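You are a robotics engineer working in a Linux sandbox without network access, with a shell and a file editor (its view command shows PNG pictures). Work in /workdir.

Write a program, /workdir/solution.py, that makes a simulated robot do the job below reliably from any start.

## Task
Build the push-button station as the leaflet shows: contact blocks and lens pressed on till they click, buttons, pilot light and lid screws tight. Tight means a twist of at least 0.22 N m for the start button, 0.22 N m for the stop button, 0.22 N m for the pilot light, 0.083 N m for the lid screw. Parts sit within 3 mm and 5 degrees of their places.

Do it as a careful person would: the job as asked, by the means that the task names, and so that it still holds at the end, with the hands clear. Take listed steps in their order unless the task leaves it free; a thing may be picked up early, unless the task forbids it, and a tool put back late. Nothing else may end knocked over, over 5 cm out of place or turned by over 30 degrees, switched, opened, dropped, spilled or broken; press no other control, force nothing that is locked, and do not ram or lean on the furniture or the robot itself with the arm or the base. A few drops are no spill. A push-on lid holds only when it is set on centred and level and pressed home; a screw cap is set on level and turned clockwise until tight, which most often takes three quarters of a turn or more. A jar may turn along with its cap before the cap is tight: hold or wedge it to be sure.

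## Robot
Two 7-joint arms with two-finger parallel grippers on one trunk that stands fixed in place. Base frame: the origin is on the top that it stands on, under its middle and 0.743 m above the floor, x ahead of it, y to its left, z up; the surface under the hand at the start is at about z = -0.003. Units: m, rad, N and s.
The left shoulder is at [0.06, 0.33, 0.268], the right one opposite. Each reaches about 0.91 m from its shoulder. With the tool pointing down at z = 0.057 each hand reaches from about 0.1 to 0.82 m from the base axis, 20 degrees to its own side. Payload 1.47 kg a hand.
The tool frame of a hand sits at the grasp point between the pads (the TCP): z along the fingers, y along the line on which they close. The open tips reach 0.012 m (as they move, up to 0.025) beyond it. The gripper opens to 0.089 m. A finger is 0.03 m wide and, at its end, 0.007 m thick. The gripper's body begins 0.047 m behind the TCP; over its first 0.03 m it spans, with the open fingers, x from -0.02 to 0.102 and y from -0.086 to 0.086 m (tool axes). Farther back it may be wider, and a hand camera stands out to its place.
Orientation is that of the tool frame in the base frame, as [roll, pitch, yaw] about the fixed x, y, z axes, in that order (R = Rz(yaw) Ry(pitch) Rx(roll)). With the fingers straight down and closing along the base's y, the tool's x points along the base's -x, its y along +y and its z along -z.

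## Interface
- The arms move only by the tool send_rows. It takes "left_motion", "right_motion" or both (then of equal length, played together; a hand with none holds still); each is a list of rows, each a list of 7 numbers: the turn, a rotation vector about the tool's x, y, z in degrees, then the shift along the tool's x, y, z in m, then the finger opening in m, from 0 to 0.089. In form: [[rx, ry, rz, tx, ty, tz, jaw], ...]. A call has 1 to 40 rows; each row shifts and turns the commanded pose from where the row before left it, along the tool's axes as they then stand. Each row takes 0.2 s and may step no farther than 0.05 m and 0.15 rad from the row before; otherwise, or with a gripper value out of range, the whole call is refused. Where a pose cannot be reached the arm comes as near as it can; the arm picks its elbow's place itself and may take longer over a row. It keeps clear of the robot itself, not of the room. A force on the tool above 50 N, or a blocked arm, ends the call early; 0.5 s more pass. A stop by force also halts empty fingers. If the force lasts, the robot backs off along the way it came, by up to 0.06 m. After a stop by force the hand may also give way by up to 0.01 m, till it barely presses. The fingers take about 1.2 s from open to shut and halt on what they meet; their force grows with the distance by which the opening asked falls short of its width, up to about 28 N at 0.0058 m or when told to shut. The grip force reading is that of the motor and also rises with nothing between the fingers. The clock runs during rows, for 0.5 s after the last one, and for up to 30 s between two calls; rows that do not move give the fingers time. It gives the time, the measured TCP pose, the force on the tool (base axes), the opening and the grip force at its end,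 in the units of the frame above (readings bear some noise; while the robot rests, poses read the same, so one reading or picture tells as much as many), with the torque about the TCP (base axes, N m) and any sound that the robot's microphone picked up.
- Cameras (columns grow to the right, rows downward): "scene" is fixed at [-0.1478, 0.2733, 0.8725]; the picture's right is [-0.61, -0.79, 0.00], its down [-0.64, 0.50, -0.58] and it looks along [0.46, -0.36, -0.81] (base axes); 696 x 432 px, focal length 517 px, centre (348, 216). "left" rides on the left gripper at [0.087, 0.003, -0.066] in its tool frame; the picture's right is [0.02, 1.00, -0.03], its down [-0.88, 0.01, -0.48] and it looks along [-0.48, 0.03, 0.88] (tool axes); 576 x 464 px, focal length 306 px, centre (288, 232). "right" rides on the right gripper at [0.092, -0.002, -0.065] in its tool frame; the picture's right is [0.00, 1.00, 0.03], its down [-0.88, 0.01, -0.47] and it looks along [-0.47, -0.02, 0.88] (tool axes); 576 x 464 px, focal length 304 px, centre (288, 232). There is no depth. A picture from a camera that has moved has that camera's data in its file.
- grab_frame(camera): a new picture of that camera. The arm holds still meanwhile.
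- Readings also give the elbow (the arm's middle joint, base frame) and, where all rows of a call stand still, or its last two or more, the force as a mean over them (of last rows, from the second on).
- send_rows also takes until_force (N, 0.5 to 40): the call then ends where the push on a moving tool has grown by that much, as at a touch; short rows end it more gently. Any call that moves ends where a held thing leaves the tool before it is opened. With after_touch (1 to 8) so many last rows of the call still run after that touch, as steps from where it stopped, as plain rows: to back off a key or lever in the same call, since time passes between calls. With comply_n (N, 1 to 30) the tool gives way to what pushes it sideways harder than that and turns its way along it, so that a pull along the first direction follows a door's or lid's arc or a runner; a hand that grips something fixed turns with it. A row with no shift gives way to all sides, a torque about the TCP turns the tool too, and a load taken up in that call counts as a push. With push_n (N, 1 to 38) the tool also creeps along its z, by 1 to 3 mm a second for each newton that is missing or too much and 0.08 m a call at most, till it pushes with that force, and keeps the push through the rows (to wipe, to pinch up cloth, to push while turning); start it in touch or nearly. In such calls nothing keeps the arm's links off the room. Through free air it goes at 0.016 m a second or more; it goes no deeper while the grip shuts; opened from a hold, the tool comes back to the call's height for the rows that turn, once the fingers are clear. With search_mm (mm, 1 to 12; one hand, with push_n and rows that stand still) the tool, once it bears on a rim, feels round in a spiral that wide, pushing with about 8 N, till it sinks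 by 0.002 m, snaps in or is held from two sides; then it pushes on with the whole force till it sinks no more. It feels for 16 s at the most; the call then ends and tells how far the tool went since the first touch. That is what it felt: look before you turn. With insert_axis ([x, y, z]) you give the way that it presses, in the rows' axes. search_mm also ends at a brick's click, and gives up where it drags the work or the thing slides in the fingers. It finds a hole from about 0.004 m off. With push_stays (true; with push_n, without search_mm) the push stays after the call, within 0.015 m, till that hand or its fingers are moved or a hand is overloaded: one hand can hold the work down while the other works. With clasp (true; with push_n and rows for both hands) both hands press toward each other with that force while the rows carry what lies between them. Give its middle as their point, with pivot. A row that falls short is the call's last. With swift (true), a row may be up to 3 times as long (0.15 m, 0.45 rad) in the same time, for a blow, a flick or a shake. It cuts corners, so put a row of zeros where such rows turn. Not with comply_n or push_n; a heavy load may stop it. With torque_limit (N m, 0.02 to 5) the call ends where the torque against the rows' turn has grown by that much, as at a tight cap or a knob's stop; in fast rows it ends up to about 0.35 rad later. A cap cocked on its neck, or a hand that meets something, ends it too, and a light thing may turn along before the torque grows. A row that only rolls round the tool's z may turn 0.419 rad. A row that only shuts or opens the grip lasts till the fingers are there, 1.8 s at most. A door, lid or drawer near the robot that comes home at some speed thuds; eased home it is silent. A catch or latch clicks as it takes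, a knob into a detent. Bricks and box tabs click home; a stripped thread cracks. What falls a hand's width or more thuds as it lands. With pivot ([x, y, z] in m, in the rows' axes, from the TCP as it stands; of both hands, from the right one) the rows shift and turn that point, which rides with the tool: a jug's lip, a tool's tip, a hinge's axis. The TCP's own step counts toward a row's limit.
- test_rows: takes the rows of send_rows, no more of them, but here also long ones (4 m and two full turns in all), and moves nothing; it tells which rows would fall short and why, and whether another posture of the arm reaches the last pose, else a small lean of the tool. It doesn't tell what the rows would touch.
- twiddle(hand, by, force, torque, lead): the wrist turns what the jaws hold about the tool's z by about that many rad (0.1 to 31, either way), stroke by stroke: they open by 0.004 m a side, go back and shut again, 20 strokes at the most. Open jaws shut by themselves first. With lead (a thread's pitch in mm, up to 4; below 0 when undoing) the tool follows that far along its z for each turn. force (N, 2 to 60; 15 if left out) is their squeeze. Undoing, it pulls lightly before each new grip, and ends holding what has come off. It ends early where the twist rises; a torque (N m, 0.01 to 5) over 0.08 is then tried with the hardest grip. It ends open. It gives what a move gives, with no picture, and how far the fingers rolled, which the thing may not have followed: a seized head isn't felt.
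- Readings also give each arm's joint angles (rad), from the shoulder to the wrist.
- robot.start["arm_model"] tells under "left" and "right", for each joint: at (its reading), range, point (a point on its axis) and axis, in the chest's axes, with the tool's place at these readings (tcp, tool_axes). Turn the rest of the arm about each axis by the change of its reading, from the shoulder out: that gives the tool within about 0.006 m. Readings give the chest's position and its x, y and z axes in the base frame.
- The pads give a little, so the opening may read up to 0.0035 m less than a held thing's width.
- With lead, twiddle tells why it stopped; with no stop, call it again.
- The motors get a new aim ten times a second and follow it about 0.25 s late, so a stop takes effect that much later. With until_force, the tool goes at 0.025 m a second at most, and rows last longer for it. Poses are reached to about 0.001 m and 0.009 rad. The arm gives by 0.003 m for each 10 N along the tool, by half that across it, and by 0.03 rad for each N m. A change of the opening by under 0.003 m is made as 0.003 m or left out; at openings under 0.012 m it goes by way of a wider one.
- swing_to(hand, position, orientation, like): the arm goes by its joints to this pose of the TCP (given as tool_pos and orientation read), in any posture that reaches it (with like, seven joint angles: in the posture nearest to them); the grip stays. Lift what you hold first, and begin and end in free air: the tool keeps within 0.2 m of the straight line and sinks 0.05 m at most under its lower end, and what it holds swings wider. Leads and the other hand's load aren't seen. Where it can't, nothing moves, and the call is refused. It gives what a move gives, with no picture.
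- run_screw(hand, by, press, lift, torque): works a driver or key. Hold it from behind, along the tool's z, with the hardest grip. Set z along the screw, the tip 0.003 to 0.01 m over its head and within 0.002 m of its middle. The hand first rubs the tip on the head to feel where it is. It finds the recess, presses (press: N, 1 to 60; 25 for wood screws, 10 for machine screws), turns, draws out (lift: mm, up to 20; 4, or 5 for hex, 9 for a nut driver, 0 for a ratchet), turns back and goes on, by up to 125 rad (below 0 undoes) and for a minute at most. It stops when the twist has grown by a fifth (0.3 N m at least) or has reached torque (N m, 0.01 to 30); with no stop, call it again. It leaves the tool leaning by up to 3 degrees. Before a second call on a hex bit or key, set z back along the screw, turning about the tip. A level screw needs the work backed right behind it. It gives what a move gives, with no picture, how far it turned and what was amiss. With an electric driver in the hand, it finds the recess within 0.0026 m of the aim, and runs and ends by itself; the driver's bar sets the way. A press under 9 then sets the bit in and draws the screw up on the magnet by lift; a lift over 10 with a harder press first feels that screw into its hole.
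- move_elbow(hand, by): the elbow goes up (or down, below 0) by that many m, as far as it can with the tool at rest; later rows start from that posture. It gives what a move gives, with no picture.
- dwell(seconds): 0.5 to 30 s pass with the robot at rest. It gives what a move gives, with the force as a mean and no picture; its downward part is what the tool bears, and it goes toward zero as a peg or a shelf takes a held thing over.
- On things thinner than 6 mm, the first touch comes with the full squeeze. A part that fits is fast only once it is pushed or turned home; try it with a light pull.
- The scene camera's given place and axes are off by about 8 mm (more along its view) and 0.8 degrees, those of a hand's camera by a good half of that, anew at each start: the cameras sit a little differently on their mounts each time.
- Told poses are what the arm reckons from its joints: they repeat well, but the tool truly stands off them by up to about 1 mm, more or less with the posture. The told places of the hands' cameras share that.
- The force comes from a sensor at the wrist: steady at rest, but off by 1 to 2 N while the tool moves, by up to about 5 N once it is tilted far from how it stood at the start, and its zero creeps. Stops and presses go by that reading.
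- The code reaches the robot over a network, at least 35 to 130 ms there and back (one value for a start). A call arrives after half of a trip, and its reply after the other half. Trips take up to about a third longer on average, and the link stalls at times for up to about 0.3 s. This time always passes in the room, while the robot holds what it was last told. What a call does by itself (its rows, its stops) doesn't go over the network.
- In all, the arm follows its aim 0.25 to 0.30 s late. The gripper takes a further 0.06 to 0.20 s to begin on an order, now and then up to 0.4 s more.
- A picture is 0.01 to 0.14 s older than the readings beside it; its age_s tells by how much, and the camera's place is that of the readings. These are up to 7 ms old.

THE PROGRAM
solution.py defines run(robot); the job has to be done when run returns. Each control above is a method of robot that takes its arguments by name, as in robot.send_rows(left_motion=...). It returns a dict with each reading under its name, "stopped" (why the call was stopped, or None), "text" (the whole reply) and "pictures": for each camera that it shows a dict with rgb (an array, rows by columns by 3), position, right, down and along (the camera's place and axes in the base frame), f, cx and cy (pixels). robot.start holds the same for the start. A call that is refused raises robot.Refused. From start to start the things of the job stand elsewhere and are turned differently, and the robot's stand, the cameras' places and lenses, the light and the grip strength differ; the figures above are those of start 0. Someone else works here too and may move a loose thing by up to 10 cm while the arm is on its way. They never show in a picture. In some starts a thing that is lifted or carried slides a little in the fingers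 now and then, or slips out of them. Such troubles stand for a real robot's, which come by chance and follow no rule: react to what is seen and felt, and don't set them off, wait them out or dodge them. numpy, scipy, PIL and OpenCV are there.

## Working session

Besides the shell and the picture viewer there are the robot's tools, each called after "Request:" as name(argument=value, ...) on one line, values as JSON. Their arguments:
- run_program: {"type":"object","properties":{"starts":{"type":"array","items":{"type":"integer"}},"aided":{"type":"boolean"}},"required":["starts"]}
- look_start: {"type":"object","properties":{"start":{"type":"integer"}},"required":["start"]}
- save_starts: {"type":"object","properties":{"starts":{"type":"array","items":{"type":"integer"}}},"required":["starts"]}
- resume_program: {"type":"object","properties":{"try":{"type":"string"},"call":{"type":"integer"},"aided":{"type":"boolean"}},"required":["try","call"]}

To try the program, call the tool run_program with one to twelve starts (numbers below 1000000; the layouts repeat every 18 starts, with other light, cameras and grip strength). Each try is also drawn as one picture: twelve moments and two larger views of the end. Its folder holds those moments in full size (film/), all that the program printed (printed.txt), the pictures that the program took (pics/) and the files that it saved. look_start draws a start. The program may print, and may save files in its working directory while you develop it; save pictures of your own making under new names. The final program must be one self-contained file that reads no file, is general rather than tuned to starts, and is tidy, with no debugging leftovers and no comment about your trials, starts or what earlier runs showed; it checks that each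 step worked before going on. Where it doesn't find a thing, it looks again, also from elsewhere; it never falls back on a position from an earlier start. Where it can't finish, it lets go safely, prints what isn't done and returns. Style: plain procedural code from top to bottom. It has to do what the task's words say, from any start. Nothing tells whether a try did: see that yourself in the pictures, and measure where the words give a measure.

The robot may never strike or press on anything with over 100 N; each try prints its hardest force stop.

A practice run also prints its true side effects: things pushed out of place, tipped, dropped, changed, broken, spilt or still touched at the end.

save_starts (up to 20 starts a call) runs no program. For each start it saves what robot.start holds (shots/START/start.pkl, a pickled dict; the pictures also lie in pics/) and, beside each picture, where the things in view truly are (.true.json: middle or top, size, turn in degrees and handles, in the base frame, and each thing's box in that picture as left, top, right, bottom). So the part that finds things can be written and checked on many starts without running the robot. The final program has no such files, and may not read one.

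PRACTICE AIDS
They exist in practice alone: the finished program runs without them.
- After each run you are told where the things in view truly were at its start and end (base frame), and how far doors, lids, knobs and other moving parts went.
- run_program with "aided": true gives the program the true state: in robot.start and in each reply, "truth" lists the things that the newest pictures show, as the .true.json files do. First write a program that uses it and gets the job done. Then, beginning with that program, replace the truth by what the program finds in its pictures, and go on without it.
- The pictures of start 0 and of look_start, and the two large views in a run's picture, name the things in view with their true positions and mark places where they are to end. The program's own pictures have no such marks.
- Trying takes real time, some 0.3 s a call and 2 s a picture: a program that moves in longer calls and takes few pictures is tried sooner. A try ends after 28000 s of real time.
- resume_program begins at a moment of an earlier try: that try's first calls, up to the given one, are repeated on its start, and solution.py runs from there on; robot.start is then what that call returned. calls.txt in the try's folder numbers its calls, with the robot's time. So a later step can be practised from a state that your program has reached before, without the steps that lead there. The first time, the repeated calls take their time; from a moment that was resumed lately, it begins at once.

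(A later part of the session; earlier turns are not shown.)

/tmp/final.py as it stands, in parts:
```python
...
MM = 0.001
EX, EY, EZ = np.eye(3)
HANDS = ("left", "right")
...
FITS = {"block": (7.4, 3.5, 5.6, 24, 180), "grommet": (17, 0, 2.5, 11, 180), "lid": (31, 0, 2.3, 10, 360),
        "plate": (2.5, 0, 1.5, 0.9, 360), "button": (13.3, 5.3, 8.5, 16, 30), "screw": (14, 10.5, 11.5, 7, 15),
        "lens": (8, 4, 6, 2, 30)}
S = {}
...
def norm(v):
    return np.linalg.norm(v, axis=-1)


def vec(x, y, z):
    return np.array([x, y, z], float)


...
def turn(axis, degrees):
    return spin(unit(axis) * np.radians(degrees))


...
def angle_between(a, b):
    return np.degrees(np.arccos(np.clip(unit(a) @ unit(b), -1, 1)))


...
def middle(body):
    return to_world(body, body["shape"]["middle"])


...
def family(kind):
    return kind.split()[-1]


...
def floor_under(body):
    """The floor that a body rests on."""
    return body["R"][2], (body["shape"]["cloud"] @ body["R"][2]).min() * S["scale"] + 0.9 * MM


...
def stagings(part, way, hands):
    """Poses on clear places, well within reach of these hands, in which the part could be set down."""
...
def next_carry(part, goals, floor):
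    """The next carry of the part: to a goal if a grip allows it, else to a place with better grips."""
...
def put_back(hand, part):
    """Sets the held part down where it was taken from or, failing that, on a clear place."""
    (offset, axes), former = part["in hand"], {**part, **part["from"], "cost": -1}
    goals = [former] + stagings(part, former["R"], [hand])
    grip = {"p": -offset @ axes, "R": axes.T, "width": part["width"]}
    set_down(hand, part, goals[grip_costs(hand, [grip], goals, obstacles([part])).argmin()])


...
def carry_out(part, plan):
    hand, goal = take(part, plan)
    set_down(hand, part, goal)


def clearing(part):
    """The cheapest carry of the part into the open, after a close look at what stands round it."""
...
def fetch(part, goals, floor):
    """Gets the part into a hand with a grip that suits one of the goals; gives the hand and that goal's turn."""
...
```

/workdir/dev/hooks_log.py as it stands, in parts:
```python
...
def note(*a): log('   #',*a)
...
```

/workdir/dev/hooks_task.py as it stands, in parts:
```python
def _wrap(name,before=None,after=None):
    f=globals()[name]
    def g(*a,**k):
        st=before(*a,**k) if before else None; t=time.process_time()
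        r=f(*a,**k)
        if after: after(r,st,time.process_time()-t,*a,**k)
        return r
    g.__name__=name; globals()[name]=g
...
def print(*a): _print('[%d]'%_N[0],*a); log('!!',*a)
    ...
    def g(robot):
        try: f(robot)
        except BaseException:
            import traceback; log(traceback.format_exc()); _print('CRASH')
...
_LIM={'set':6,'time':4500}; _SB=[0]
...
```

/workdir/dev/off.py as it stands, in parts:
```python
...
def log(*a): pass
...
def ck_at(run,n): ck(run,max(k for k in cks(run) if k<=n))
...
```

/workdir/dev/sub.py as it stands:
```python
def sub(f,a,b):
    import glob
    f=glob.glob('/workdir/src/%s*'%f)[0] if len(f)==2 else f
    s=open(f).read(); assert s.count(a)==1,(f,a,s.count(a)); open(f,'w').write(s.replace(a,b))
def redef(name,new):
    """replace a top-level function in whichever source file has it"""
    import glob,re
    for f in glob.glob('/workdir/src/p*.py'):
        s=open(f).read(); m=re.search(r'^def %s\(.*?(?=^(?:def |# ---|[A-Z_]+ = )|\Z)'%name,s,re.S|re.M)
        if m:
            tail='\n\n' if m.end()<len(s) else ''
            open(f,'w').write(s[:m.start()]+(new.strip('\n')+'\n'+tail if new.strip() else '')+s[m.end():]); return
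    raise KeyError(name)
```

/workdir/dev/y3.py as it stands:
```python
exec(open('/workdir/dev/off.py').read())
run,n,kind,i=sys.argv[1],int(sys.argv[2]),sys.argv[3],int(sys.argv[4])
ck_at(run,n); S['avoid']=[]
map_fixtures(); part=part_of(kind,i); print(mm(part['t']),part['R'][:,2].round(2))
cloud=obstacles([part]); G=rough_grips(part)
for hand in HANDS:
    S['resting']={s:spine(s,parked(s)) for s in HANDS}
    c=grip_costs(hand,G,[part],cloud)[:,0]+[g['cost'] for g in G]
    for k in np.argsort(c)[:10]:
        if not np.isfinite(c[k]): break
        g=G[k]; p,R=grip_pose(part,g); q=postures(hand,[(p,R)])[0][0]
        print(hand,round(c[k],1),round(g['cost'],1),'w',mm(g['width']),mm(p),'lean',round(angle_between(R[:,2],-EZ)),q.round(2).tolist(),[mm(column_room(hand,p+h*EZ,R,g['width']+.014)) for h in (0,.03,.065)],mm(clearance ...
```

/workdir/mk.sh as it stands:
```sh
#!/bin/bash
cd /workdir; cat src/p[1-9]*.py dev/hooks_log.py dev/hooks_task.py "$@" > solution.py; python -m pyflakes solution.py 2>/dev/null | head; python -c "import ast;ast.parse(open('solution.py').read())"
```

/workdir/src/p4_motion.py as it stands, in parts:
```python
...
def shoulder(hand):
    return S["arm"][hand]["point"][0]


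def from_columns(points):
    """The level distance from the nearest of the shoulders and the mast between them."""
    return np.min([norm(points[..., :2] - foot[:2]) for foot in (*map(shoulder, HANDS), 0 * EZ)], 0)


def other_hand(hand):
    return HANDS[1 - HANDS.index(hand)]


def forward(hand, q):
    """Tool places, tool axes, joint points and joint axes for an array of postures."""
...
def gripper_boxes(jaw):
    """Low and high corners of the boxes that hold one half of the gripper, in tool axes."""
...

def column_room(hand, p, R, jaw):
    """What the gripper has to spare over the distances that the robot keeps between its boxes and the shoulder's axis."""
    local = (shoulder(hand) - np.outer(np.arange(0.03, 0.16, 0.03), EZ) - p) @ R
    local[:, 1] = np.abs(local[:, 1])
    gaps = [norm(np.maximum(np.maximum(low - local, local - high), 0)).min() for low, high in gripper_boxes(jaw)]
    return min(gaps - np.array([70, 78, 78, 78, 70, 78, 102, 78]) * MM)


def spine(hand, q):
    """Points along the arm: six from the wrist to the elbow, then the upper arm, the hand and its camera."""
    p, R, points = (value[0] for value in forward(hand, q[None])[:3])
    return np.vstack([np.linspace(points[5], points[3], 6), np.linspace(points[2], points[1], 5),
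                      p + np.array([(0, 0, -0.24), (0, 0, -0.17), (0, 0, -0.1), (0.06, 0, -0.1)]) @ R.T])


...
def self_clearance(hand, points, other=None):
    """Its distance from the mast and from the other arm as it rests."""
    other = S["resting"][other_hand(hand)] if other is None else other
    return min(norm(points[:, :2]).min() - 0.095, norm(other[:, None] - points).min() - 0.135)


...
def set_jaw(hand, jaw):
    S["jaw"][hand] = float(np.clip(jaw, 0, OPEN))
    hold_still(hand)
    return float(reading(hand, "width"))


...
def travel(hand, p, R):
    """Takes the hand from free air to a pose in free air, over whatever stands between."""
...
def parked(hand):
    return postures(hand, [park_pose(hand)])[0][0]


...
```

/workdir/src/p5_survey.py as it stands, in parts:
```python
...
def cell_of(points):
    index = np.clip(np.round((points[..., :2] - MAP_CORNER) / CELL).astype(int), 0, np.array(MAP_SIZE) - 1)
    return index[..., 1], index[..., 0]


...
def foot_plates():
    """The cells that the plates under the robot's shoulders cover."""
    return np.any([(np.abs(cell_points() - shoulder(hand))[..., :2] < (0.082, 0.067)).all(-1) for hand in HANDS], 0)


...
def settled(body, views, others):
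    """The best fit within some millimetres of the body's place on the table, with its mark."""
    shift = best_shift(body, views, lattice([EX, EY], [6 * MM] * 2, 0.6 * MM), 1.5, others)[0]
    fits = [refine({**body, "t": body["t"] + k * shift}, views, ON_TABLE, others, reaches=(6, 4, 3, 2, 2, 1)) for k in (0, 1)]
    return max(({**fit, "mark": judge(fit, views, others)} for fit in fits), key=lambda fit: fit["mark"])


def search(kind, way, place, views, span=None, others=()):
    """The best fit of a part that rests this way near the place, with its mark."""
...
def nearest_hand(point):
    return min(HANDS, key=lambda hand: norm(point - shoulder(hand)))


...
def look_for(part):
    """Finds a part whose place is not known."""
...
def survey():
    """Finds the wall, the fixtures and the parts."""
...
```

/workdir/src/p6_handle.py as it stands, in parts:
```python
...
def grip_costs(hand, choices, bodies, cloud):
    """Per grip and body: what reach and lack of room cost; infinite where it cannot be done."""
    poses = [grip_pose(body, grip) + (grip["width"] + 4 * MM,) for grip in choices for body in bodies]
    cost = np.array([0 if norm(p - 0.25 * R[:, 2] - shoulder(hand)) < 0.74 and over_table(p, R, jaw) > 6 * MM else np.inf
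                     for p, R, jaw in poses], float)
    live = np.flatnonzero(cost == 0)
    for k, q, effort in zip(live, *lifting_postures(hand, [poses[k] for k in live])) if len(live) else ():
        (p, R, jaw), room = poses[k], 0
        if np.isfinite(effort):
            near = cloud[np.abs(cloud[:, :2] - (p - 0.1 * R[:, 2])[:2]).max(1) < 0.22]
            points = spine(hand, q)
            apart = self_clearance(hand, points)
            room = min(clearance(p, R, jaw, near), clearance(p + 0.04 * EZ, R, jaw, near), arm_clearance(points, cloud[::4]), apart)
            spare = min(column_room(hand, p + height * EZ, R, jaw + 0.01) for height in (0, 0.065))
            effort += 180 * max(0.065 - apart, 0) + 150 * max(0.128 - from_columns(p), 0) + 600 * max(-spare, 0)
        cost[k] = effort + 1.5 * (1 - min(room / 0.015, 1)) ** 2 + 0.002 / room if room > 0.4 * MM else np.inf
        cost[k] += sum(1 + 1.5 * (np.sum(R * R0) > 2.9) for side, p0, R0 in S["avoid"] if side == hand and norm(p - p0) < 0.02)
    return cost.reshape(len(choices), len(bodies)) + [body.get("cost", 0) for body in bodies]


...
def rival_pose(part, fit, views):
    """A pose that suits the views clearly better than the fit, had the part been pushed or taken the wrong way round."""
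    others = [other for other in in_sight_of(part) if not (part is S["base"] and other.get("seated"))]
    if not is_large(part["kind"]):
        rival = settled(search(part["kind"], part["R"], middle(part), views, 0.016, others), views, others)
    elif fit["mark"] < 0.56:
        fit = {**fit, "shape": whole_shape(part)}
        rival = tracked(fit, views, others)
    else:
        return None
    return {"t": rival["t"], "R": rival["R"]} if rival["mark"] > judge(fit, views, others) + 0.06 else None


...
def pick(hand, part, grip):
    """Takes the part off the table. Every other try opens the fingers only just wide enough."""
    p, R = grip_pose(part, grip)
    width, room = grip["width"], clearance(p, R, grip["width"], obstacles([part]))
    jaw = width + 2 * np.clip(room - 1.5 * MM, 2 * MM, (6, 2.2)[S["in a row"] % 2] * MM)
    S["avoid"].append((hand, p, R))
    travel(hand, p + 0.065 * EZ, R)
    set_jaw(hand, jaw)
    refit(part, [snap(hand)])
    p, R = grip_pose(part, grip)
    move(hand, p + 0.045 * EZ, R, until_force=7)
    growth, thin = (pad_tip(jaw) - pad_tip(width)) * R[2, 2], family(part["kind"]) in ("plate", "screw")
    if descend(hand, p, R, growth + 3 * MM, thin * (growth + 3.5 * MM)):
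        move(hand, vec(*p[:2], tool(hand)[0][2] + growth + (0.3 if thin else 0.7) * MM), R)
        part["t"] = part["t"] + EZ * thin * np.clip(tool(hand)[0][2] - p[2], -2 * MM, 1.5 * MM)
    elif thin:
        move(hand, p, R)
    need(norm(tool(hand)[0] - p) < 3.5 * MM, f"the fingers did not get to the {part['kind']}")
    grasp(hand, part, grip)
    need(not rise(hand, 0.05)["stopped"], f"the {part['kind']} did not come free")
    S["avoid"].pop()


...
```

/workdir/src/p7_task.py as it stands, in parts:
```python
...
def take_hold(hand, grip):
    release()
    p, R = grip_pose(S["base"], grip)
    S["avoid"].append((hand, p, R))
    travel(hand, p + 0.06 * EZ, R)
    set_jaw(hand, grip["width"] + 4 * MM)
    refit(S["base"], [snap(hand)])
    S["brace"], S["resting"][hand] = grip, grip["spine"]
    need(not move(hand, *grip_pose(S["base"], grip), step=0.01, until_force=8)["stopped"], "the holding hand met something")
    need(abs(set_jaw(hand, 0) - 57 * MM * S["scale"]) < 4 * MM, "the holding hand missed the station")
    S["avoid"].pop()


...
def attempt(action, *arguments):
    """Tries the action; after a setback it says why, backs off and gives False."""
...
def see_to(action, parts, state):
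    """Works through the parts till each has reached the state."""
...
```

```bash
cd /workdir; cat > dev/z6.py <<'E'
exec(open('/workdir/dev/off.py').read())
import re
rows=[];free=[]
for d in sorted(glob.glob('/workdir/runs/059_*')):
    run=os.path.basename(d); ck_at(run,100)
    for l in open(d+'/log.txt'):
        m=re.match(r'(\d+) \S+ (send_rows|swing_to) (\w) .* w ([\d.]+) g \S+ q (\[[^]]*\])',l)
        if not m: continue
        hand={'l':'left','r':'right'}[m[3]]; q=np.array(eval(m[5])); p,R=(x[0] for x in forward(hand,q[None])[:2]); jaw=float(m[4])
        if from_columns(p)>.2: continue
        col=min(HANDS,key=lambda h:norm(shoulder(h)-p))
        if norm((shoulder(col)-p)[:2])>.2: continue
        local=(shoulder(col)-np.outer(np.arange(0.03,0.16,0.03),EZ)-p)@R; local[:,1]=abs(local[:,1])
        gaps=np.array([norm(np.maximum(np.maximum(lo-local,local-hi),0)).min() for lo,hi in gripper_boxes(jaw)])/MM-[70,78,78,78,70,78,102,78]
        why='body' if "robot's body" in l else 'other' if 'other arm' in l else ''
        (rows if why else free).append((why,col==hand,run[9:],m[1],int(norm((shoulder(col)-p)[:2])/MM),int(p[2]/MM),int(jaw/MM),int(angle_between(R[:,2],-EZ)),int(gaps.min()),int(gaps.argmin()),q[3],int(self_clearance(hand,spine(hand,q),spine(other_hand(hand),parked(other_hand(hand))) )/MM) if col!=hand else 0))
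seen=set()
for r in sorted(rows):
    k=(r[2],r[4]//6,r[5]//10,r[7]//8)
    if k not in seen: seen.add(k); print(*r,end=' | ' if len(seen)%3 else '\n')
print(); print('free own',sorted((r[8],r[9]) for r in free if r[1])[:30]); print('free other',sorted((r[8],r[9]) for r in free if not r[1])[:30])
E
export OMP_NUM_THREADS=1 OPENBLAS_NUM_THREADS=1; python dev/z6.py & python dev/y3.py 059_start99 76 screw 1 > /tmp/y3.txt; wait; cat /tmp/y3.txt
```

```text
body False 117 307 114 34 34 41 3 4 1.34 40 | body False 117 456 140 68 34 42 2 3 1.03 29 | body False 117 473 115 66 34 42 -5 3 1.04 16
body False 156 296 142 60 34 42 8 3 1.62 37 | body False 45 334 111 103 34 41 -2 2 1.14 0 | body False 99 408 126 50 33 42 2 3 1.17 34
body False 99 494 117 67 33 42 -3 3 1.15 17 | body True 117 100 124 106 88 55 -1 1 2.79 0 | body True 117 118 127 108 88 54 -1 1 2.8 0
body True 117 120 125 131 88 54 -2 1 2.8 0 | body True 117 126 125 96 88 41 6 4 2.88 0 | body True 117 149 126 110 88 55 -3 2 2.81 0
body True 117 151 127 132 88 54 -2 1 2.81 0 | body True 117 291 115 100 33 41 0 4 2.9 0 | body True 122 160 119 100 34 41 0 4 2.87 0
body True 122 242 115 96 34 41 -3 2 2.97 0 | body True 122 344 131 57 34 42 1 3 3.04 0 | body True 122 387 123 59 34 41 3 3 3.0 0
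body True 135 103 124 109 88 55 -4 1 2.81 0 | body True 135 118 129 108 88 54 6 1 2.76 0 | body True 135 120 125 143 88 54 1 1 2.73 0
body True 135 161 117 98 33 41 0 4 2.89 0 | body True 148 351 136 60 34 41 4 3 3.04 0 | body True 148 397 131 54 33 41 8 3 3.0 0
body True 153 107 129 97 88 32 3 2 2.99 0 | body True 153 119 126 109 88 55 -7 2 2.83 0 | body True 153 125 123 95 88 33 -1 2 3.0 0
body True 153 136 127 111 88 55 -5 2 2.82 0 | body True 153 154 103 43 9 30 -6 6 3.05 0 | body True 153 523 122 63 33 41 -2 3 3.03 0
body True 153 571 127 65 33 41 -1 3 3.04 0 | body True 156 253 112 101 34 41 0 4 2.92 0 | body True 156 338 141 104 34 42 3 3 3.07 0
body True 156 339 139 88 34 42 1 3 3.09 0 | body True 156 340 137 89 34 41 0 3 3.09 0 | body True 45 100 124 132 88 54 4 0 2.74 0
body True 45 106 99 89 22 31 -9 6 3.01 0 | body True 45 111 111 94 22 54 7 2 2.79 0 | body True 45 118 106 95 13 55 8 0 2.75 0
body True 45 131 105 89 13 55 -2 2 2.86 0 | body True 45 140 101 138 13 55 0 0 2.7 0 | body True 45 211 122 62 34 42 -3 3 3.03 0
body True 45 466 116 99 34 41 2 2 2.93 0 | body True 45 62 128 75 88 41 13 4 2.87 0 | body True 45 92 124 104 88 54 4 0 2.75 0
body True 45 96 128 93 88 55 9 0 2.75 0 | body True 99 100 128 109 88 54 -3 2 2.82 0 | body True 99 114 122 109 88 55 -10 2 2.83 0
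body True 99 116 125 134 88 55 -7 2 2.83 0 | body True 99 122 129 115 88 42 -6 2 2.92 0 | body True 99 130 126 110 88 55 -3 2 2.81 0
body True 99 231 113 98 33 42 -3 2 2.96 0 | body True 99 287 119 55 33 41 0 3 3.02 0 | body True 99 380 115 100 33 41 1 4 2.91 0
body True 99 93 124 142 88 54 3 0 2.71 0 | other False 117 178 170 200 34 42 71 4 1.41 58 | other False 117 179 163 194 34 42 63 4 1.41 53
other False 117 181 169 134 34 41 51 4 1.35 57 | other False 117 212 162 120 33 40 25 3 1.26 31 | other False 117 214 160 167 33 41 22 3 1.23 25
other False 117 238 164 176 34 41 56 4 1.59 53 | other False 117 329 180 174 34 21 52 5 1.97 37 | other False 117 331 179 187 34 22 54 5 1.96 38
other False 117 424 146 116 34 42 20 3 1.78 23 | other False 117 457 136 105 34 41 -1 3 1.05 9 | other False 117 475 120 124 34 42 0 2 1.06 -1
other False 117 554 162 207 34 42 57 0 1.19 47 | other False 117 555 162 212 34 42 57 0 1.19 47 | other False 117 557 168 149 34 41 51 4 1.01 55
other False 117 559 168 152 34 41 51 4 1.02 55 | other False 122 101 166 113 34 40 47 4 1.1 54 | other False 122 275 166 132 34 41 46 4 2.0 52
other False 122 365 168 120 34 40 49 4 1.73 51 | other False 122 375 149 102 34 41 33 4 1.68 43 | other False 135 169 151 112 33 22 14 5 1.71 16
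other False 135 170 150 107 33 21 14 5 1.72 16 | other False 135 301 165 237 33 41 62 0 1.24 51 | other False 135 305 141 104 33 42 22 4 1.14 33
other False 135 341 158 116 33 41 40 4 1.72 44 | other False 135 389 160 121 33 42 44 4 1.92 46 | other False 135 391 167 125 33 41 50 4 1.92 51
other False 148 132 164 127 34 41 47 4 1.94 47 | other False 148 217 165 200 34 42 59 0 1.34 52 | other False 148 221 146 128 34 42 29 4 1.32 29
other False 148 243 161 227 33 41 64 0 1.22 47 | other False 148 247 162 157 33 42 47 4 1.02 50 | other False 148 249 170 173 33 42 58 4 0.95 -18
other False 148 294 147 145 34 42 26 3 2.17 22 | other False 148 296 132 92 34 40 12 2 2.0 18 | other False 148 297 138 91 34 40 17 2 2.0 23
other False 148 337 168 157 34 41 54 4 1.23 55 | other False 148 339 168 163 34 41 55 4 1.23 55 | other False 148 367 164 136 34 21 28 5 1.07 26
other False 153 237 165 230 33 41 67 0 1.31 51 | other False 153 241 163 155 33 42 46 4 1.15 50 | other False 153 243 170 166 33 41 54 4 1.15 56
other False 153 332 158 115 33 41 44 4 1.83 42 | other False 153 373 152 125 33 42 37 4 1.79 42 | other False 153 384 155 107 33 40 36 4 1.54 41
other False 156 174 129 111 33 41 0 3 1.1 6 | other False 156 176 128 91 33 42 -2 3 1.11 11 | other False 156 177 129 127 33 42 -1 3 1.11 2
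other False 156 225 168 199 34 42 67 4 1.54 54 | other False 156 234 171 124 34 21 33 5 1.8 37 | other False 156 235 165 124 34 21 27 5 1.8 31
other False 156 328 151 110 33 41 37 2 1.86 36 | other False 156 361 166 178 34 41 58 4 1.49 55 | other False 156 416 158 109 34 21 20 5 1.84 27
other False 156 465 161 113 34 41 40 4 1.67 49 | other False 156 75 150 146 88 22 23 2 1.09 46 | other False 156 77 150 153 88 22 23 2 1.07 44
other False 45 179 159 126 34 40 30 3 1.39 35 | other False 45 253 146 104 34 41 11 3 1.28 22 | other False 45 254 141 97 34 40 6 3 1.28 20
other False 45 255 144 117 34 42 10 3 1.27 16 | other False 45 336 111 133 34 42 -3 2 1.13 -8 | other False 45 339 161 240 34 42 55 0 1.13 48
other False 99 163 163 132 33 41 44 4 2.02 51 | other False 99 209 159 237 33 41 61 0 1.2 46 | other False 99 213 166 156 33 42 50 4 0.99 53
other False 99 215 166 164 33 42 51 4 0.98 53 | other False 99 255 165 178 33 41 58 4 1.54 54 | other False 99 349 167 197 33 41 68 4 1.46 55
other False 99 369 163 112 33 41 45 4 1.81 49 | other False 99 397 136 105 33 41 20 4 2.09 30 | other False 99 470 161 382 33 41 118 0 1.16 46
other False 99 474 126 151 33 41 9 2 1.0 3 | other False 99 477 154 194 33 42 39 2 0.82 37 | 
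free own [(-9, 6), (-9, 6), (-8, 6), (-7, 6), (-7, 6), (-7, 6), (-7, 6), (-7, 6), (-7, 6), (-6, 3), (-5, 1), (-5, 3), (-5, 3), (-5, 6), (-4, 2), (-4, 2), (-4, 2), (-4, 3), (-4, 3), (-4, 3), (-4, 4), (-4, 4), (-3, 1), (-3, 2), (-3, 2), (-3, 2), (-3, 2), (-3, 2), (-3, 3), (-3, 3)]
free other [(-8, 2), (-6, 2), (-5, 2), (-4, 2), (-3, 2), (-3, 3), (-3, 3), (-3, 3), (-2, 2), (-2, 3), (0, 2), (0, 2), (0, 2), (0, 2), (0, 3), (0, 3), (0, 3), (0, 3), (0, 3), (0, 4), (0, 5), (1, 2), (1, 5), (2, 2), (2, 2), (2, 4), (2, 4), (2, 4), (3, 2), (3, 4)]
[121.1, -407.3, -2.6] [0.84 0.52 0.17]
left 9.2 2.9 w 9.4 [144.8, -392.5, 23.3] lean 55 [1.14, 1.14, 0.16, 1.11, 1.02, 0.99, -2.03] [535.9, 535.9, 536.0] 8.8
left 9.9 3.1 w 9.1 [140.3, -395.3, 23.3] lean 55 [1.15, 1.14, 0.16, 1.11, 1.02, 0.98, -2.02] [536.3, 536.3, 536.4] 11.5
left 13.3 3.3 w 9.1 [141.8, -394.4, 25.2] lean 42 [1.21, 1.09, 0.13, 1.11, 0.79, 0.91, -1.81] [540.1, 540.1, 541.2] 7.7
left 13.6 2.5 w 9.4 [138.4, -396.5, 25.2] lean 42 [1.22, 1.09, 0.13, 1.11, 0.78, 0.9, -1.8] [540.7, 540.7, 541.7] 5.1
left 14.8 3.9 w 9.6 [139.1, -397.7, 25.2] lean 42 [1.22, 1.39, 0.11, 0.54, 0.65, 1.3, -1.81] [581.4, 581.4, 581.3] 6.9
left 16.8 5.0 w 8.5 [135.3, -398.9, 25.2] lean 42 [1.23, 1.39, 0.11, 0.54, 0.65, 1.3, -1.81] [581.4, 581.4, 581.4] 5.6
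left 16.8 4.9 w 8.8 [142.6, -389.6, 23.3] lean 55 [1.17, 0.98, 0.18, 1.4, 1.29, 0.7, -2.11] [467.9, 467.9, 468.0] 0.8
left 16.9 3.9 w 9.6 [136.8, -398.4, 25.6] lean 31 [1.28, 1.31, 0.08, 0.62, 0.49, 1.23, -1.71] [582.0, 582.0, 581.9] 5.6
left 18.1 4.0 w 9.6 [133.4, -399.4, 25.6] lean 31 [1.29, 1.31, 0.08, 0.62, 0.49, 1.23, -1.71] [582.1, 582.1, 582.1] 3.2
right 12.0 5.2 w 8.8 [146.4, -395.8, 23.3] lean 55 [1.52, -1.11, -1.82, 2.7, -0.99, 1.82, -2.51] [8.6, 8.6, 2.5] 3.5
right 12.9 5.1 w 9.3 [141.4, -397.1, 23.3] lean 55 [1.51, -1.06, -1.83, 2.72, -0.98, 1.79, -2.53] [5.6, 5.6, -1.9] 6.4
right 13.6 6.4 w 9.1 [142.3, -399.0, 23.3] lean 55 [0.37, 0.21, -0.57, 2.77, -0.13, 1.13, 2.97] [7.7, 7.7, 6.9] 3.3
right 13.8 2.9 w 9.4 [144.8, -392.5, 23.3] lean 55 [1.69, -0.95, -1.82, 2.77, -1.0, 1.72, -2.62] [7.4, 0.7, -7.7] 8.8
right 14.5 7.2 w 7.7 [147.5, -399.6, 23.3] lean 55 [0.34, 0.22, -0.54, 2.75, -0.13, 1.14, 2.97] [12.2, 12.2, 11.5] 1.6
right 15.6 3.1 w 9.1 [140.3, -395.3, 23.3] lean 55 [1.68, -0.9, -1.82, 2.79, -0.99, 1.68, -2.65] [6.3, -3.6, -10.3] 11.5
right 16.1 3.9 w 9.6 [139.1, -397.7, 25.2] lean 42 [-0.31, -0.14, 0.19, 3.0, -0.31, 0.99, 2.97] [-4.5, -4.5, -7.9] 6.9
right 17.2 6.7 w 9.4 [127.2, -411.6, 23.3] lean 55 [-2.35, 0.16, 0.68, 2.87, 0.29, 1.07, -2.97] [7.5, 2.1, -6.9] 18.5
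right 18.7 6.2 w 8.9 [129.6, -407.0, 23.3] lean 55 [-2.38, 0.15, 0.72, 2.88, 0.3, 1.07, -2.97] [6.3, -2.3, -9.6] 17.2
right 19.0 3.3 w 9.1 [141.8, -394.4, 25.2] lean 42 [-0.0, -0.19, 0.03, 3.04, -0.41, 0.98, 2.97] [-9.2, -12.4, -13.3] 7.7
```

```bash
cd /workdir && python - <<'E'
exec(open('dev/sub.py').read())
sub('p4','''def column_room(hand, p, R, jaw):
    """What the gripper has to spare over the distances that the robot keeps between its boxes and the shoulder's axis."""
    local = (shoulder(hand) - np.outer''','''def column_room(p, R, jaw):
    """What the gripper has to spare over the distances that the robot keeps between its boxes and a shoulder's axis."""
    local = (shoulder(nearest_hand(p)) - np.outer''')
sub('p6','column_room(hand, p + height','column_room(p + height')
sub('p6','''    S["avoid"].append((hand, p, R))
    travel(hand, p + 0.065 * EZ, R)
''','''    S["avoid"].append((hand, p, R))
    if jaw < S["jaw"][hand] and from_columns(p) < 0.2:
        set_jaw(hand, jaw)
    travel(hand, p + 0.065 * EZ, R)
''')
sub('p6','''    """Takes the part off the table. Every other try opens the fingers only just wide enough."""''','''    """Takes the part off the table. Every other try opens the fingers only just wide enough; near the robot they arrive narrow."""''')
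sub('p6','''        rival = settled(search(part["kind"], part["R"], middle(part), views, 0.016, others), views, others)
''','''        rival = settled(search(part["kind"], part["R"], middle(part), views, 0.016, others), views, others)
        if part["kind"] == "screw" and foot_plates()[cell_of(middle(rival))]:
            return None
''')
E
sed -i 's/column_room(hand,p+h/column_room(p+h/' dev/y3.py
cat > dev/z7.py <<'E'

_wrap('edge_away',lambda h:note('EDGE'),lambda r,st,t,h:note('EDGED',r))
def build():
    survey()
    def aside(part):
        look_for(part)
        goals=[{**g,'cost':10*norm(g['t']-vec(.3,.2,0))} for g in stagings(part,part['R'],HANDS)]
        plan=next_carry(part,goals,floor_under(part))
        carry_out(part,plan if plan[0]<14 else clearing(part)); part['got']=True
    def get(part):
        look_for(part); k=family(part['kind'])
        hand,_=fetch(part,[{'kind':part['kind'],'shape':part['shape'],'t':vec(.3,0,S['table']+.08),'R':turn(EZ,y),'yaw':y} for y in range(80,440,FITS[k][4])],FITS[k][3])
        part['got']=True; print('GOT',part['kind']); put_back(hand,part)
    for p in S['parts']:
        if p['kind']=='white plate': attempt(aside,p) or attempt(aside,p)
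    see_to(get,[p for p in S['parts'] if p['kind']=='screw' and (p['t'] is None or from_columns(middle(p))<0.125)],'got')
    for p in S['parts']: p.update(seated=True,fast=True)
_LIM.update(set=60,time=1100)
E
./mk.sh dev/z7.py
```

```text
(no output)
```

Request:
run_program(starts=[153,99,135,45,117,81], aided=true)

```text
start 153: the program ran to its end; ended at 314 s after 150 calls; force stops 0; side effects: none; picture: runs/060_start153/film.png
truly, at the start (base frame, m): button box base middle [0.157, -0.123, 0.023], turned -86.0 degrees; cable grommet middle [0.303, -0.077, 0.004], turned -21.0 degrees; button box lid middle [0.404, 0.086, 0.014], turned 99.0 degrees; green legend plate middle [0.484, -0.414, -0.003], turned 38.0 degrees; red legend plate middle [0.438, -0.237, -0.003], turned 50.0 degrees; green contact block middle [0.389, 0.288, 0.001], turned -135.0 degrees; green contact block middle [0.178, 0.087, 0.001], turned 87.0 degrees; red contact block middle [0.476, -0.098, 0.001], turned -94.0 degrees; red contact block middle [0.066, 0.156, 0.001], turned -51.0 degrees; white contact block middle [0.486, 0.043, 0.001], turned -128.0 degrees; blue contact block middle [0.275, 0.021, 0.001], turned 71.0 degrees; start button middle [0.352, -0.451, 0.011], turned 150.0 degrees; stop button middle [0.386, -0.125, 0.013], turned 138.0 degrees; pilot light middle [0.45, -0.147, 0.012], turned 44.0 degrees; amber lens middle [0.335, -0.278, 0.003], turned 120.0 degrees; lid screw middle [0.381, -0.262, -0.001], turned -23.0 degrees
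truly, at the end (base frame, m): button box base middle [0.157, -0.123, 0.023], turned -86.0 degrees; cable grommet middle [0.303, -0.077, 0.004], turned -21.0 degrees; button box lid middle [0.404, 0.086, 0.014], turned 99.0 degrees; green legend plate middle [0.484, -0.414, -0.003], turned 38.0 degrees; red legend plate middle [0.438, -0.237, -0.003], turned 50.0 degrees; white legend plate middle [0.258, -0.646, -0.003], turned 120.0 degrees; green contact block middle [0.389, 0.288, 0.001], turned -135.0 degrees; green contact block middle [0.178, 0.087, 0.001], turned 87.0 degrees; red contact block middle [0.476, -0.098, 0.001], turned -94.0 degrees; red contact block middle [0.066, 0.156, 0.001], turned -51.0 degrees; white contact block middle [0.486, 0.043, 0.001], turned -128.0 degrees; blue contact block middle [0.275, 0.021, 0.001], turned 71.0 degrees; start button middle [0.352, -0.451, 0.011], turned 150.0 degrees; stop button middle [0.386, -0.125, 0.013], turned 138.0 degrees; pilot light middle [0.45, -0.147, 0.012], turned 44.0 degrees; amber lens middle [0.335, -0.278, 0.003], turned 120.0 degrees
[141] GOT screw
[150] The station is built.

start 99: the program ran to its end; ended at 277 s after 130 calls; force stops 0; side effects: none; picture: runs/060_start99/film.png
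truly, at the start (base frame, m): button box base middle [0.157, -0.123, 0.023], turned -86.0 degrees; cable grommet middle [0.303, -0.077, 0.004], turned -21.0 degrees; blanking grommet middle [0.2, -0.295, 0.004], turned -155.0 degrees; button box lid middle [0.404, 0.086, 0.014], turned 99.0 degrees; green legend plate middle [0.484, -0.414, -0.003], turned 38.0 degrees; red legend plate middle [0.438, -0.237, -0.003], turned 50.0 degrees; white legend plate middle [0.195, -0.378, -0.003], turned 180.0 degrees; green contact block middle [0.389, 0.288, 0.001], turned -135.0 degrees; red contact block middle [0.476, -0.098, 0.001], turned -94.0 degrees; white contact block middle [0.486, 0.043, 0.001], turned -128.0 degrees; blue contact block middle [0.275, 0.021, 0.001], turned 71.0 degrees; start button middle [0.352, -0.451, 0.011], turned 150.0 degrees; stop button middle [0.386, -0.125, 0.013], turned 138.0 degrees; pilot light middle [0.45, -0.147, 0.012], turned 44.0 degrees; amber lens middle [0.335, -0.278, 0.003], turned 120.0 degrees; lid screw middle [0.381, -0.262, -0.001], turned -23.0 degrees
truly, at the end (base frame, m): button box base middle [0.157, -0.123, 0.023], turned -86.0 degrees; cable grommet middle [0.303, -0.077, 0.004], turned -21.0 degrees; blanking grommet middle [0.2, -0.295, 0.004], turned -155.0 degrees; button box lid middle [0.404, 0.086, 0.014], turned 99.0 degrees; red legend plate middle [0.438, -0.237, -0.003], turned 50.0 degrees; white legend plate middle [0.254, -0.649, -0.003], turned 120.0 degrees; green contact block middle [0.389, 0.288, 0.001], turned -135.0 degrees; red contact block middle [0.476, -0.098, 0.001], turned -94.0 degrees; white contact block middle [0.486, 0.043, 0.001], turned -128.0 degrees; blue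 contact block middle [0.275, 0.021, 0.001], turned 71.0 degrees; start button middle [0.352, -0.451, 0.011], turned 150.0 degrees; stop button middle [0.386, -0.125, 0.013], turned 138.0 degrees; pilot light middle [0.45, -0.147, 0.012], turned 44.0 degrees; amber lens middle [0.335, -0.278, 0.003], turned 120.0 degrees; lid screw middle [0.381, -0.262, -0.001], turned -23.0 degrees; lid screw middle [0.15, -0.718, -0.001], turned 89.0 degrees
[122] GOT screw
[130] The station is built.

start 135: the program ran to its end; ended at 271 s after 130 calls; force stops 0; side effects: none; picture: runs/060_start135/film.png
truly, at the start (base frame, m): button box base middle [0.157, -0.123, 0.023], turned -86.0 degrees; cable grommet middle [0.303, -0.077, 0.004], turned -21.0 degrees; blanking grommet middle [0.2, -0.295, 0.004], turned -155.0 degrees; button box lid middle [0.404, 0.086, 0.014], turned 99.0 degrees; green legend plate middle [0.484, -0.414, -0.003], turned 38.0 degrees; red legend plate middle [0.438, -0.237, -0.003], turned 50.0 degrees; white legend plate middle [0.195, -0.378, -0.003], turned 180.0 degrees; green contact block middle [0.178, 0.087, 0.001], turned 87.0 degrees; red contact block middle [0.476, -0.098, 0.001], turned -94.0 degrees; red contact block middle [0.066, 0.156, 0.001], turned -51.0 degrees; white contact block middle [0.486, 0.043, 0.001], turned -128.0 degrees; blue contact block middle [0.275, 0.021, 0.001], turned 71.0 degrees; start button middle [0.352, -0.451, 0.011], turned 150.0 degrees; stop button middle [0.386, -0.125, 0.013], turned 138.0 degrees; pilot light middle [0.45, -0.147, 0.012], turned 44.0 degrees; amber lens middle [0.335, -0.278, 0.003], turned 120.0 degrees
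truly, at the end (base frame, m): button box base middle [0.157, -0.123, 0.023], turned -86.0 degrees; cable grommet middle [0.303, -0.077, 0.004], turned -21.0 degrees; blanking grommet middle [0.2, -0.295, 0.004], turned -155.0 degrees; button box lid middle [0.404, 0.086, 0.014], turned 99.0 degrees; green legend plate middle [0.484, -0.414, -0.003], turned 38.0 degrees; red legend plate middle [0.438, -0.237, -0.003], turned 50.0 degrees; white legend plate middle [0.258, -0.646, -0.003], turned 120.0 degrees; green contact block middle [0.389, 0.288, 0.001], turned -135.0 degrees; green contact block middle [0.178, 0.087, 0.001], turned 87.0 degrees; red contact block middle [0.476, -0.098, 0.001], turned -94.0 degrees; red contact block middle [0.066, 0.156, 0.001], turned -51.0 degrees; white contact block middle [0.486, 0.043, 0.001], turned -128.0 degrees; blue contact block middle [0.275, 0.021, 0.001], turned 71.0 degrees; start button middle [0.352, -0.451, 0.011], turned 150.0 degrees; stop button middle [0.386, -0.125, 0.013], turned 138.0 degrees; pilot light middle [0.45, -0.147, 0.012], turned 44.0 degrees
[122] GOT screw
[130] The station is built.

start 45: the program ran to its end; ended at 478 s after 223 calls; force stops 0; side effects: none; picture: runs/060_start45/film.png
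truly, at the start (base frame, m): button box base middle [0.157, -0.123, 0.023], turned -86.0 degrees; cable grommet middle [0.303, -0.077, 0.004], turned -21.0 degrees; blanking grommet middle [0.2, -0.295, 0.004], turned -155.0 degrees; button box lid middle [0.404, 0.086, 0.014], turned 99.0 degrees; green legend plate middle [0.484, -0.414, -0.003], turned 38.0 degrees; red legend plate middle [0.438, -0.237, -0.003], turned 50.0 degrees; white legend plate middle [0.195, -0.378, -0.003], turned 180.0 degrees; green contact block middle [0.389, 0.288, 0.001], turned -135.0 degrees; green contact block middle [0.178, 0.087, 0.001], turned 87.0 degrees; red contact block middle [0.476, -0.098, 0.001], turned -94.0 degrees; red contact block middle [0.066, 0.156, 0.001], turned -51.0 degrees; white contact block middle [0.486, 0.043, 0.001], turned -128.0 degrees; blue contact block middle [0.275, 0.021, 0.001], turned 71.0 degrees; start button middle [0.352, -0.451, 0.011], turned 150.0 degrees; stop button middle [0.386, -0.125, 0.013], turned 138.0 degrees; pilot light middle [0.45, -0.147, 0.012], turned 44.0 degrees
truly, at the end (base frame, m): button box base middle [0.157, -0.123, 0.023], turned -86.0 degrees; cable grommet middle [0.303, -0.077, 0.004], turned -21.0 degrees; blanking grommet middle [0.2, -0.295, 0.004], turned -155.0 degrees; button box lid middle [0.404, 0.086, 0.014], turned 99.0 degrees; green legend plate middle [0.484, -0.414, -0.003], turned 38.0 degrees; red legend plate middle [0.438, -0.237, -0.003], turned 50.0 degrees; white legend plate middle [0.259, -0.647, -0.003], turned 120.0 degrees; green contact block middle [0.389, 0.288, 0.001], turned -135.0 degrees; green contact block middle [0.178, 0.087, 0.001], turned 87.0 degrees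; red contact block middle [0.476, -0.098, 0.001], turned -94.0 degrees; red contact block middle [0.066, 0.156, 0.001], turned -51.0 degrees; white contact block middle [0.486, 0.043, 0.001], turned -128.0 degrees; blue contact block middle [0.275, 0.021, 0.001], turned 71.0 degrees; start button middle [0.352, -0.451, 0.011], turned 150.0 degrees; stop button middle [0.386, -0.125, 0.013], turned 138.0 degrees; pilot light middle [0.45, -0.147, 0.012], turned 44.0 degrees
[118] Setback: the fingers did not get to the screw
[126] Setback: the fingers did not get to the screw
[136] Setback: the left arm did not get through
[148] Setback: the fingers did not get to the screw
[166] Setback: the screw is not between the fingers
[183] Setback: the right arm did not get through
[195] Setback: the left arm did not get through
[209] Setback: the fingers did not get to the screw
[210] Setback: the right arm did not get through
[211] Setback: the right arm did not get through
[211] Stopped: a step failed again and again
[213] Not done: green block, blue block, green block, red block, red block, white block, black grommet, white grommet, lid, green plate, red plate, white plate, start button, pilot button, stop button, screw, screw, lens

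start 117: the program ran to its end; ended at 396 s after 178 calls; force stops 0; side effects: none; picture: runs/060_start117/film.png
truly, at the start (base frame, m): button box base middle [0.157, -0.123, 0.023], turned -86.0 degrees; cable grommet middle [0.303, -0.077, 0.004], turned -21.0 degrees; blanking grommet middle [0.199, -0.295, 0.004], turned -155.0 degrees; button box lid middle [0.404, 0.086, 0.014], turned 99.0 degrees; green legend plate middle [0.484, -0.414, -0.003], turned 38.0 degrees; red legend plate middle [0.438, -0.237, -0.003], turned 50.0 degrees; white legend plate middle [0.195, -0.379, -0.003], turned 180.0 degrees; green contact block middle [0.39, 0.288, 0.001], turned -135.0 degrees; green contact block middle [0.178, 0.087, 0.001], turned 87.0 degrees; red contact block middle [0.476, -0.098, 0.001], turned -94.0 degrees; red contact block middle [0.066, 0.156, 0.001], turned -51.0 degrees; white contact block middle [0.486, 0.042, 0.001], turned -128.0 degrees; blue contact block middle [0.275, 0.021, 0.001], turned 71.0 degrees; start button middle [0.352, -0.451, 0.011], turned 149.0 degrees; stop button middle [0.386, -0.125, 0.013], turned 138.0 degrees; pilot light middle [0.45, -0.147, 0.012], turned 44.0 degrees
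truly, at the end (base frame, m): button box base middle [0.157, -0.123, 0.023], turned -86.0 degrees; cable grommet middle [0.303, -0.077, 0.004], turned -21.0 degrees; blanking grommet middle [0.199, -0.295, 0.004], turned -155.0 degrees; button box lid middle [0.404, 0.086, 0.014], turned 99.0 degrees; green legend plate middle [0.484, -0.414, -0.003], turned 38.0 degrees; red legend plate middle [0.438, -0.237, -0.003], turned 50.0 degrees; white legend plate middle [0.256, -0.646, -0.003], turned 120.0 degrees; green contact block middle [0.39, 0.288, 0.001], turned -135.0 degrees; green contact block middle [0.178, 0.087, 0.001], turned 87.0 degrees; red contact block middle [0.476, -0.098, 0.001], turned -94.0 degrees; red contact block middle [0.066, 0.156, 0.001], turned -51.0 degrees; white contact block middle [0.486, 0.042, 0.001], turned -128.0 degrees; blue contact block middle [0.275, 0.021, 0.001], turned 71.0 degrees; start button middle [0.352, -0.451, 0.011], turned 149.0 degrees; stop button middle [0.386, -0.125, 0.013], turned 138.0 degrees; pilot light middle [0.45, -0.147, 0.012], turned 44.0 degrees
[99] Setback: the screw lies otherwise than it seemed to
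[106] Setback: the screw lies otherwise than it seemed to
[122] Setback: the fingers did not get to the screw
[132] Setback: the right arm did not get through
[157] Setback: the screw lies otherwise than it seemed to
[167] GOT screw
[178] The station is built.

start 81: the program ran to its end; ended at 318 s after 149 calls; force stops 0; side effects: none; picture: runs/060_start81/film.png
truly, at the start (base frame, m): button box base middle [0.157, -0.123, 0.023], turned -86.0 degrees; cable grommet middle [0.303, -0.077, 0.004], turned -21.0 degrees; blanking grommet middle [0.2, -0.295, 0.004], turned -155.0 degrees; button box lid middle [0.404, 0.086, 0.014], turned 99.0 degrees; green legend plate middle [0.484, -0.414, -0.003], turned 38.0 degrees; red legend plate middle [0.438, -0.237, -0.003], turned 50.0 degrees; white legend plate middle [0.195, -0.378, -0.003], turned 180.0 degrees; green contact block middle [0.389, 0.288, 0.001], turned -135.0 degrees; green contact block middle [0.178, 0.087, 0.001], turned 87.0 degrees; red contact block middle [0.476, -0.098, 0.001], turned -94.0 degrees; red contact block middle [0.066, 0.156, 0.001], turned -51.0 degrees; white contact block middle [0.486, 0.043, 0.001], turned -128.0 degrees; blue contact block middle [0.275, 0.021, 0.001], turned 71.0 degrees; start button middle [0.352, -0.451, 0.011], turned 150.0 degrees; stop button middle [0.386, -0.125, 0.013], turned 138.0 degrees; pilot light middle [0.45, -0.147, 0.012], turned 44.0 degrees
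truly, at the end (base frame, m): button box base middle [0.157, -0.123, 0.023], turned -86.0 degrees; cable grommet middle [0.303, -0.077, 0.004], turned -21.0 degrees; blanking grommet middle [0.2, -0.295, 0.004], turned -155.0 degrees; button box lid middle [0.404, 0.086, 0.014], turned 99.0 degrees; green legend plate middle [0.484, -0.414, -0.003], turned 38.0 degrees; red legend plate middle [0.438, -0.237, -0.003], turned 50.0 degrees; white legend plate middle [0.258, -0.647, -0.003], turned 120.0 degrees; green contact block middle [0.389, 0.288, 0.001], turned -135.0 degrees; green contact block middle [0.178, 0.087, 0.001], turned 87.0 degrees; red contact block middle [0.476, -0.098, 0.001], turned -94.0 degrees; red contact block middle [0.066, 0.156, 0.001], turned -51.0 degrees; white contact block middle [0.486, 0.043, 0.001], turned -128.0 degrees; blue contact block middle [0.275, 0.021, 0.001], turned 71.0 degrees; start button middle [0.352, -0.451, 0.011], turned 150.0 degrees; stop button middle [0.386, -0.125, 0.013], turned 138.0 degrees; pilot light middle [0.45, -0.147, 0.012], turned 44.0 degrees
[101] Setback: the fingers did not get to the screw
[140] GOT screw
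[149] The station is built.
```

```bash
cd /workdir && ls && ls runs | tail -20 && wc -l src/*.py && cat mk.sh
```

```text
dev
dry.sh
lg.sh
lj.sh
ll.sh
lq.sh
mk.sh
mon.sh
old
pics
runs
sb.sh
shots
solution.py
src
start0
v
057_start153
057_start155
057_start156
057_start157
057_start158
057_start160
059_start117
059_start122
059_start135
059_start148
059_start153
059_start156
059_start45
059_start99
060_start117
060_start135
060_start153
060_start45
060_start81
060_start99
   225 src/p1_geom.py
   109 src/p2_parts.py
   270 src/p3_vision.py
   434 src/p4_motion.py
   530 src/p5_survey.py
   426 src/p6_handle.py
   663 src/p7_task.py
  2657 total
#!/bin/bash
cd /workdir; cat src/p[1-9]*.py dev/hooks_log.py dev/hooks_task.py "$@" > solution.py; python -m pyflakes solution.py 2>/dev/null | head; python -c "import ast;ast.parse(open('solution.py').read())"
```

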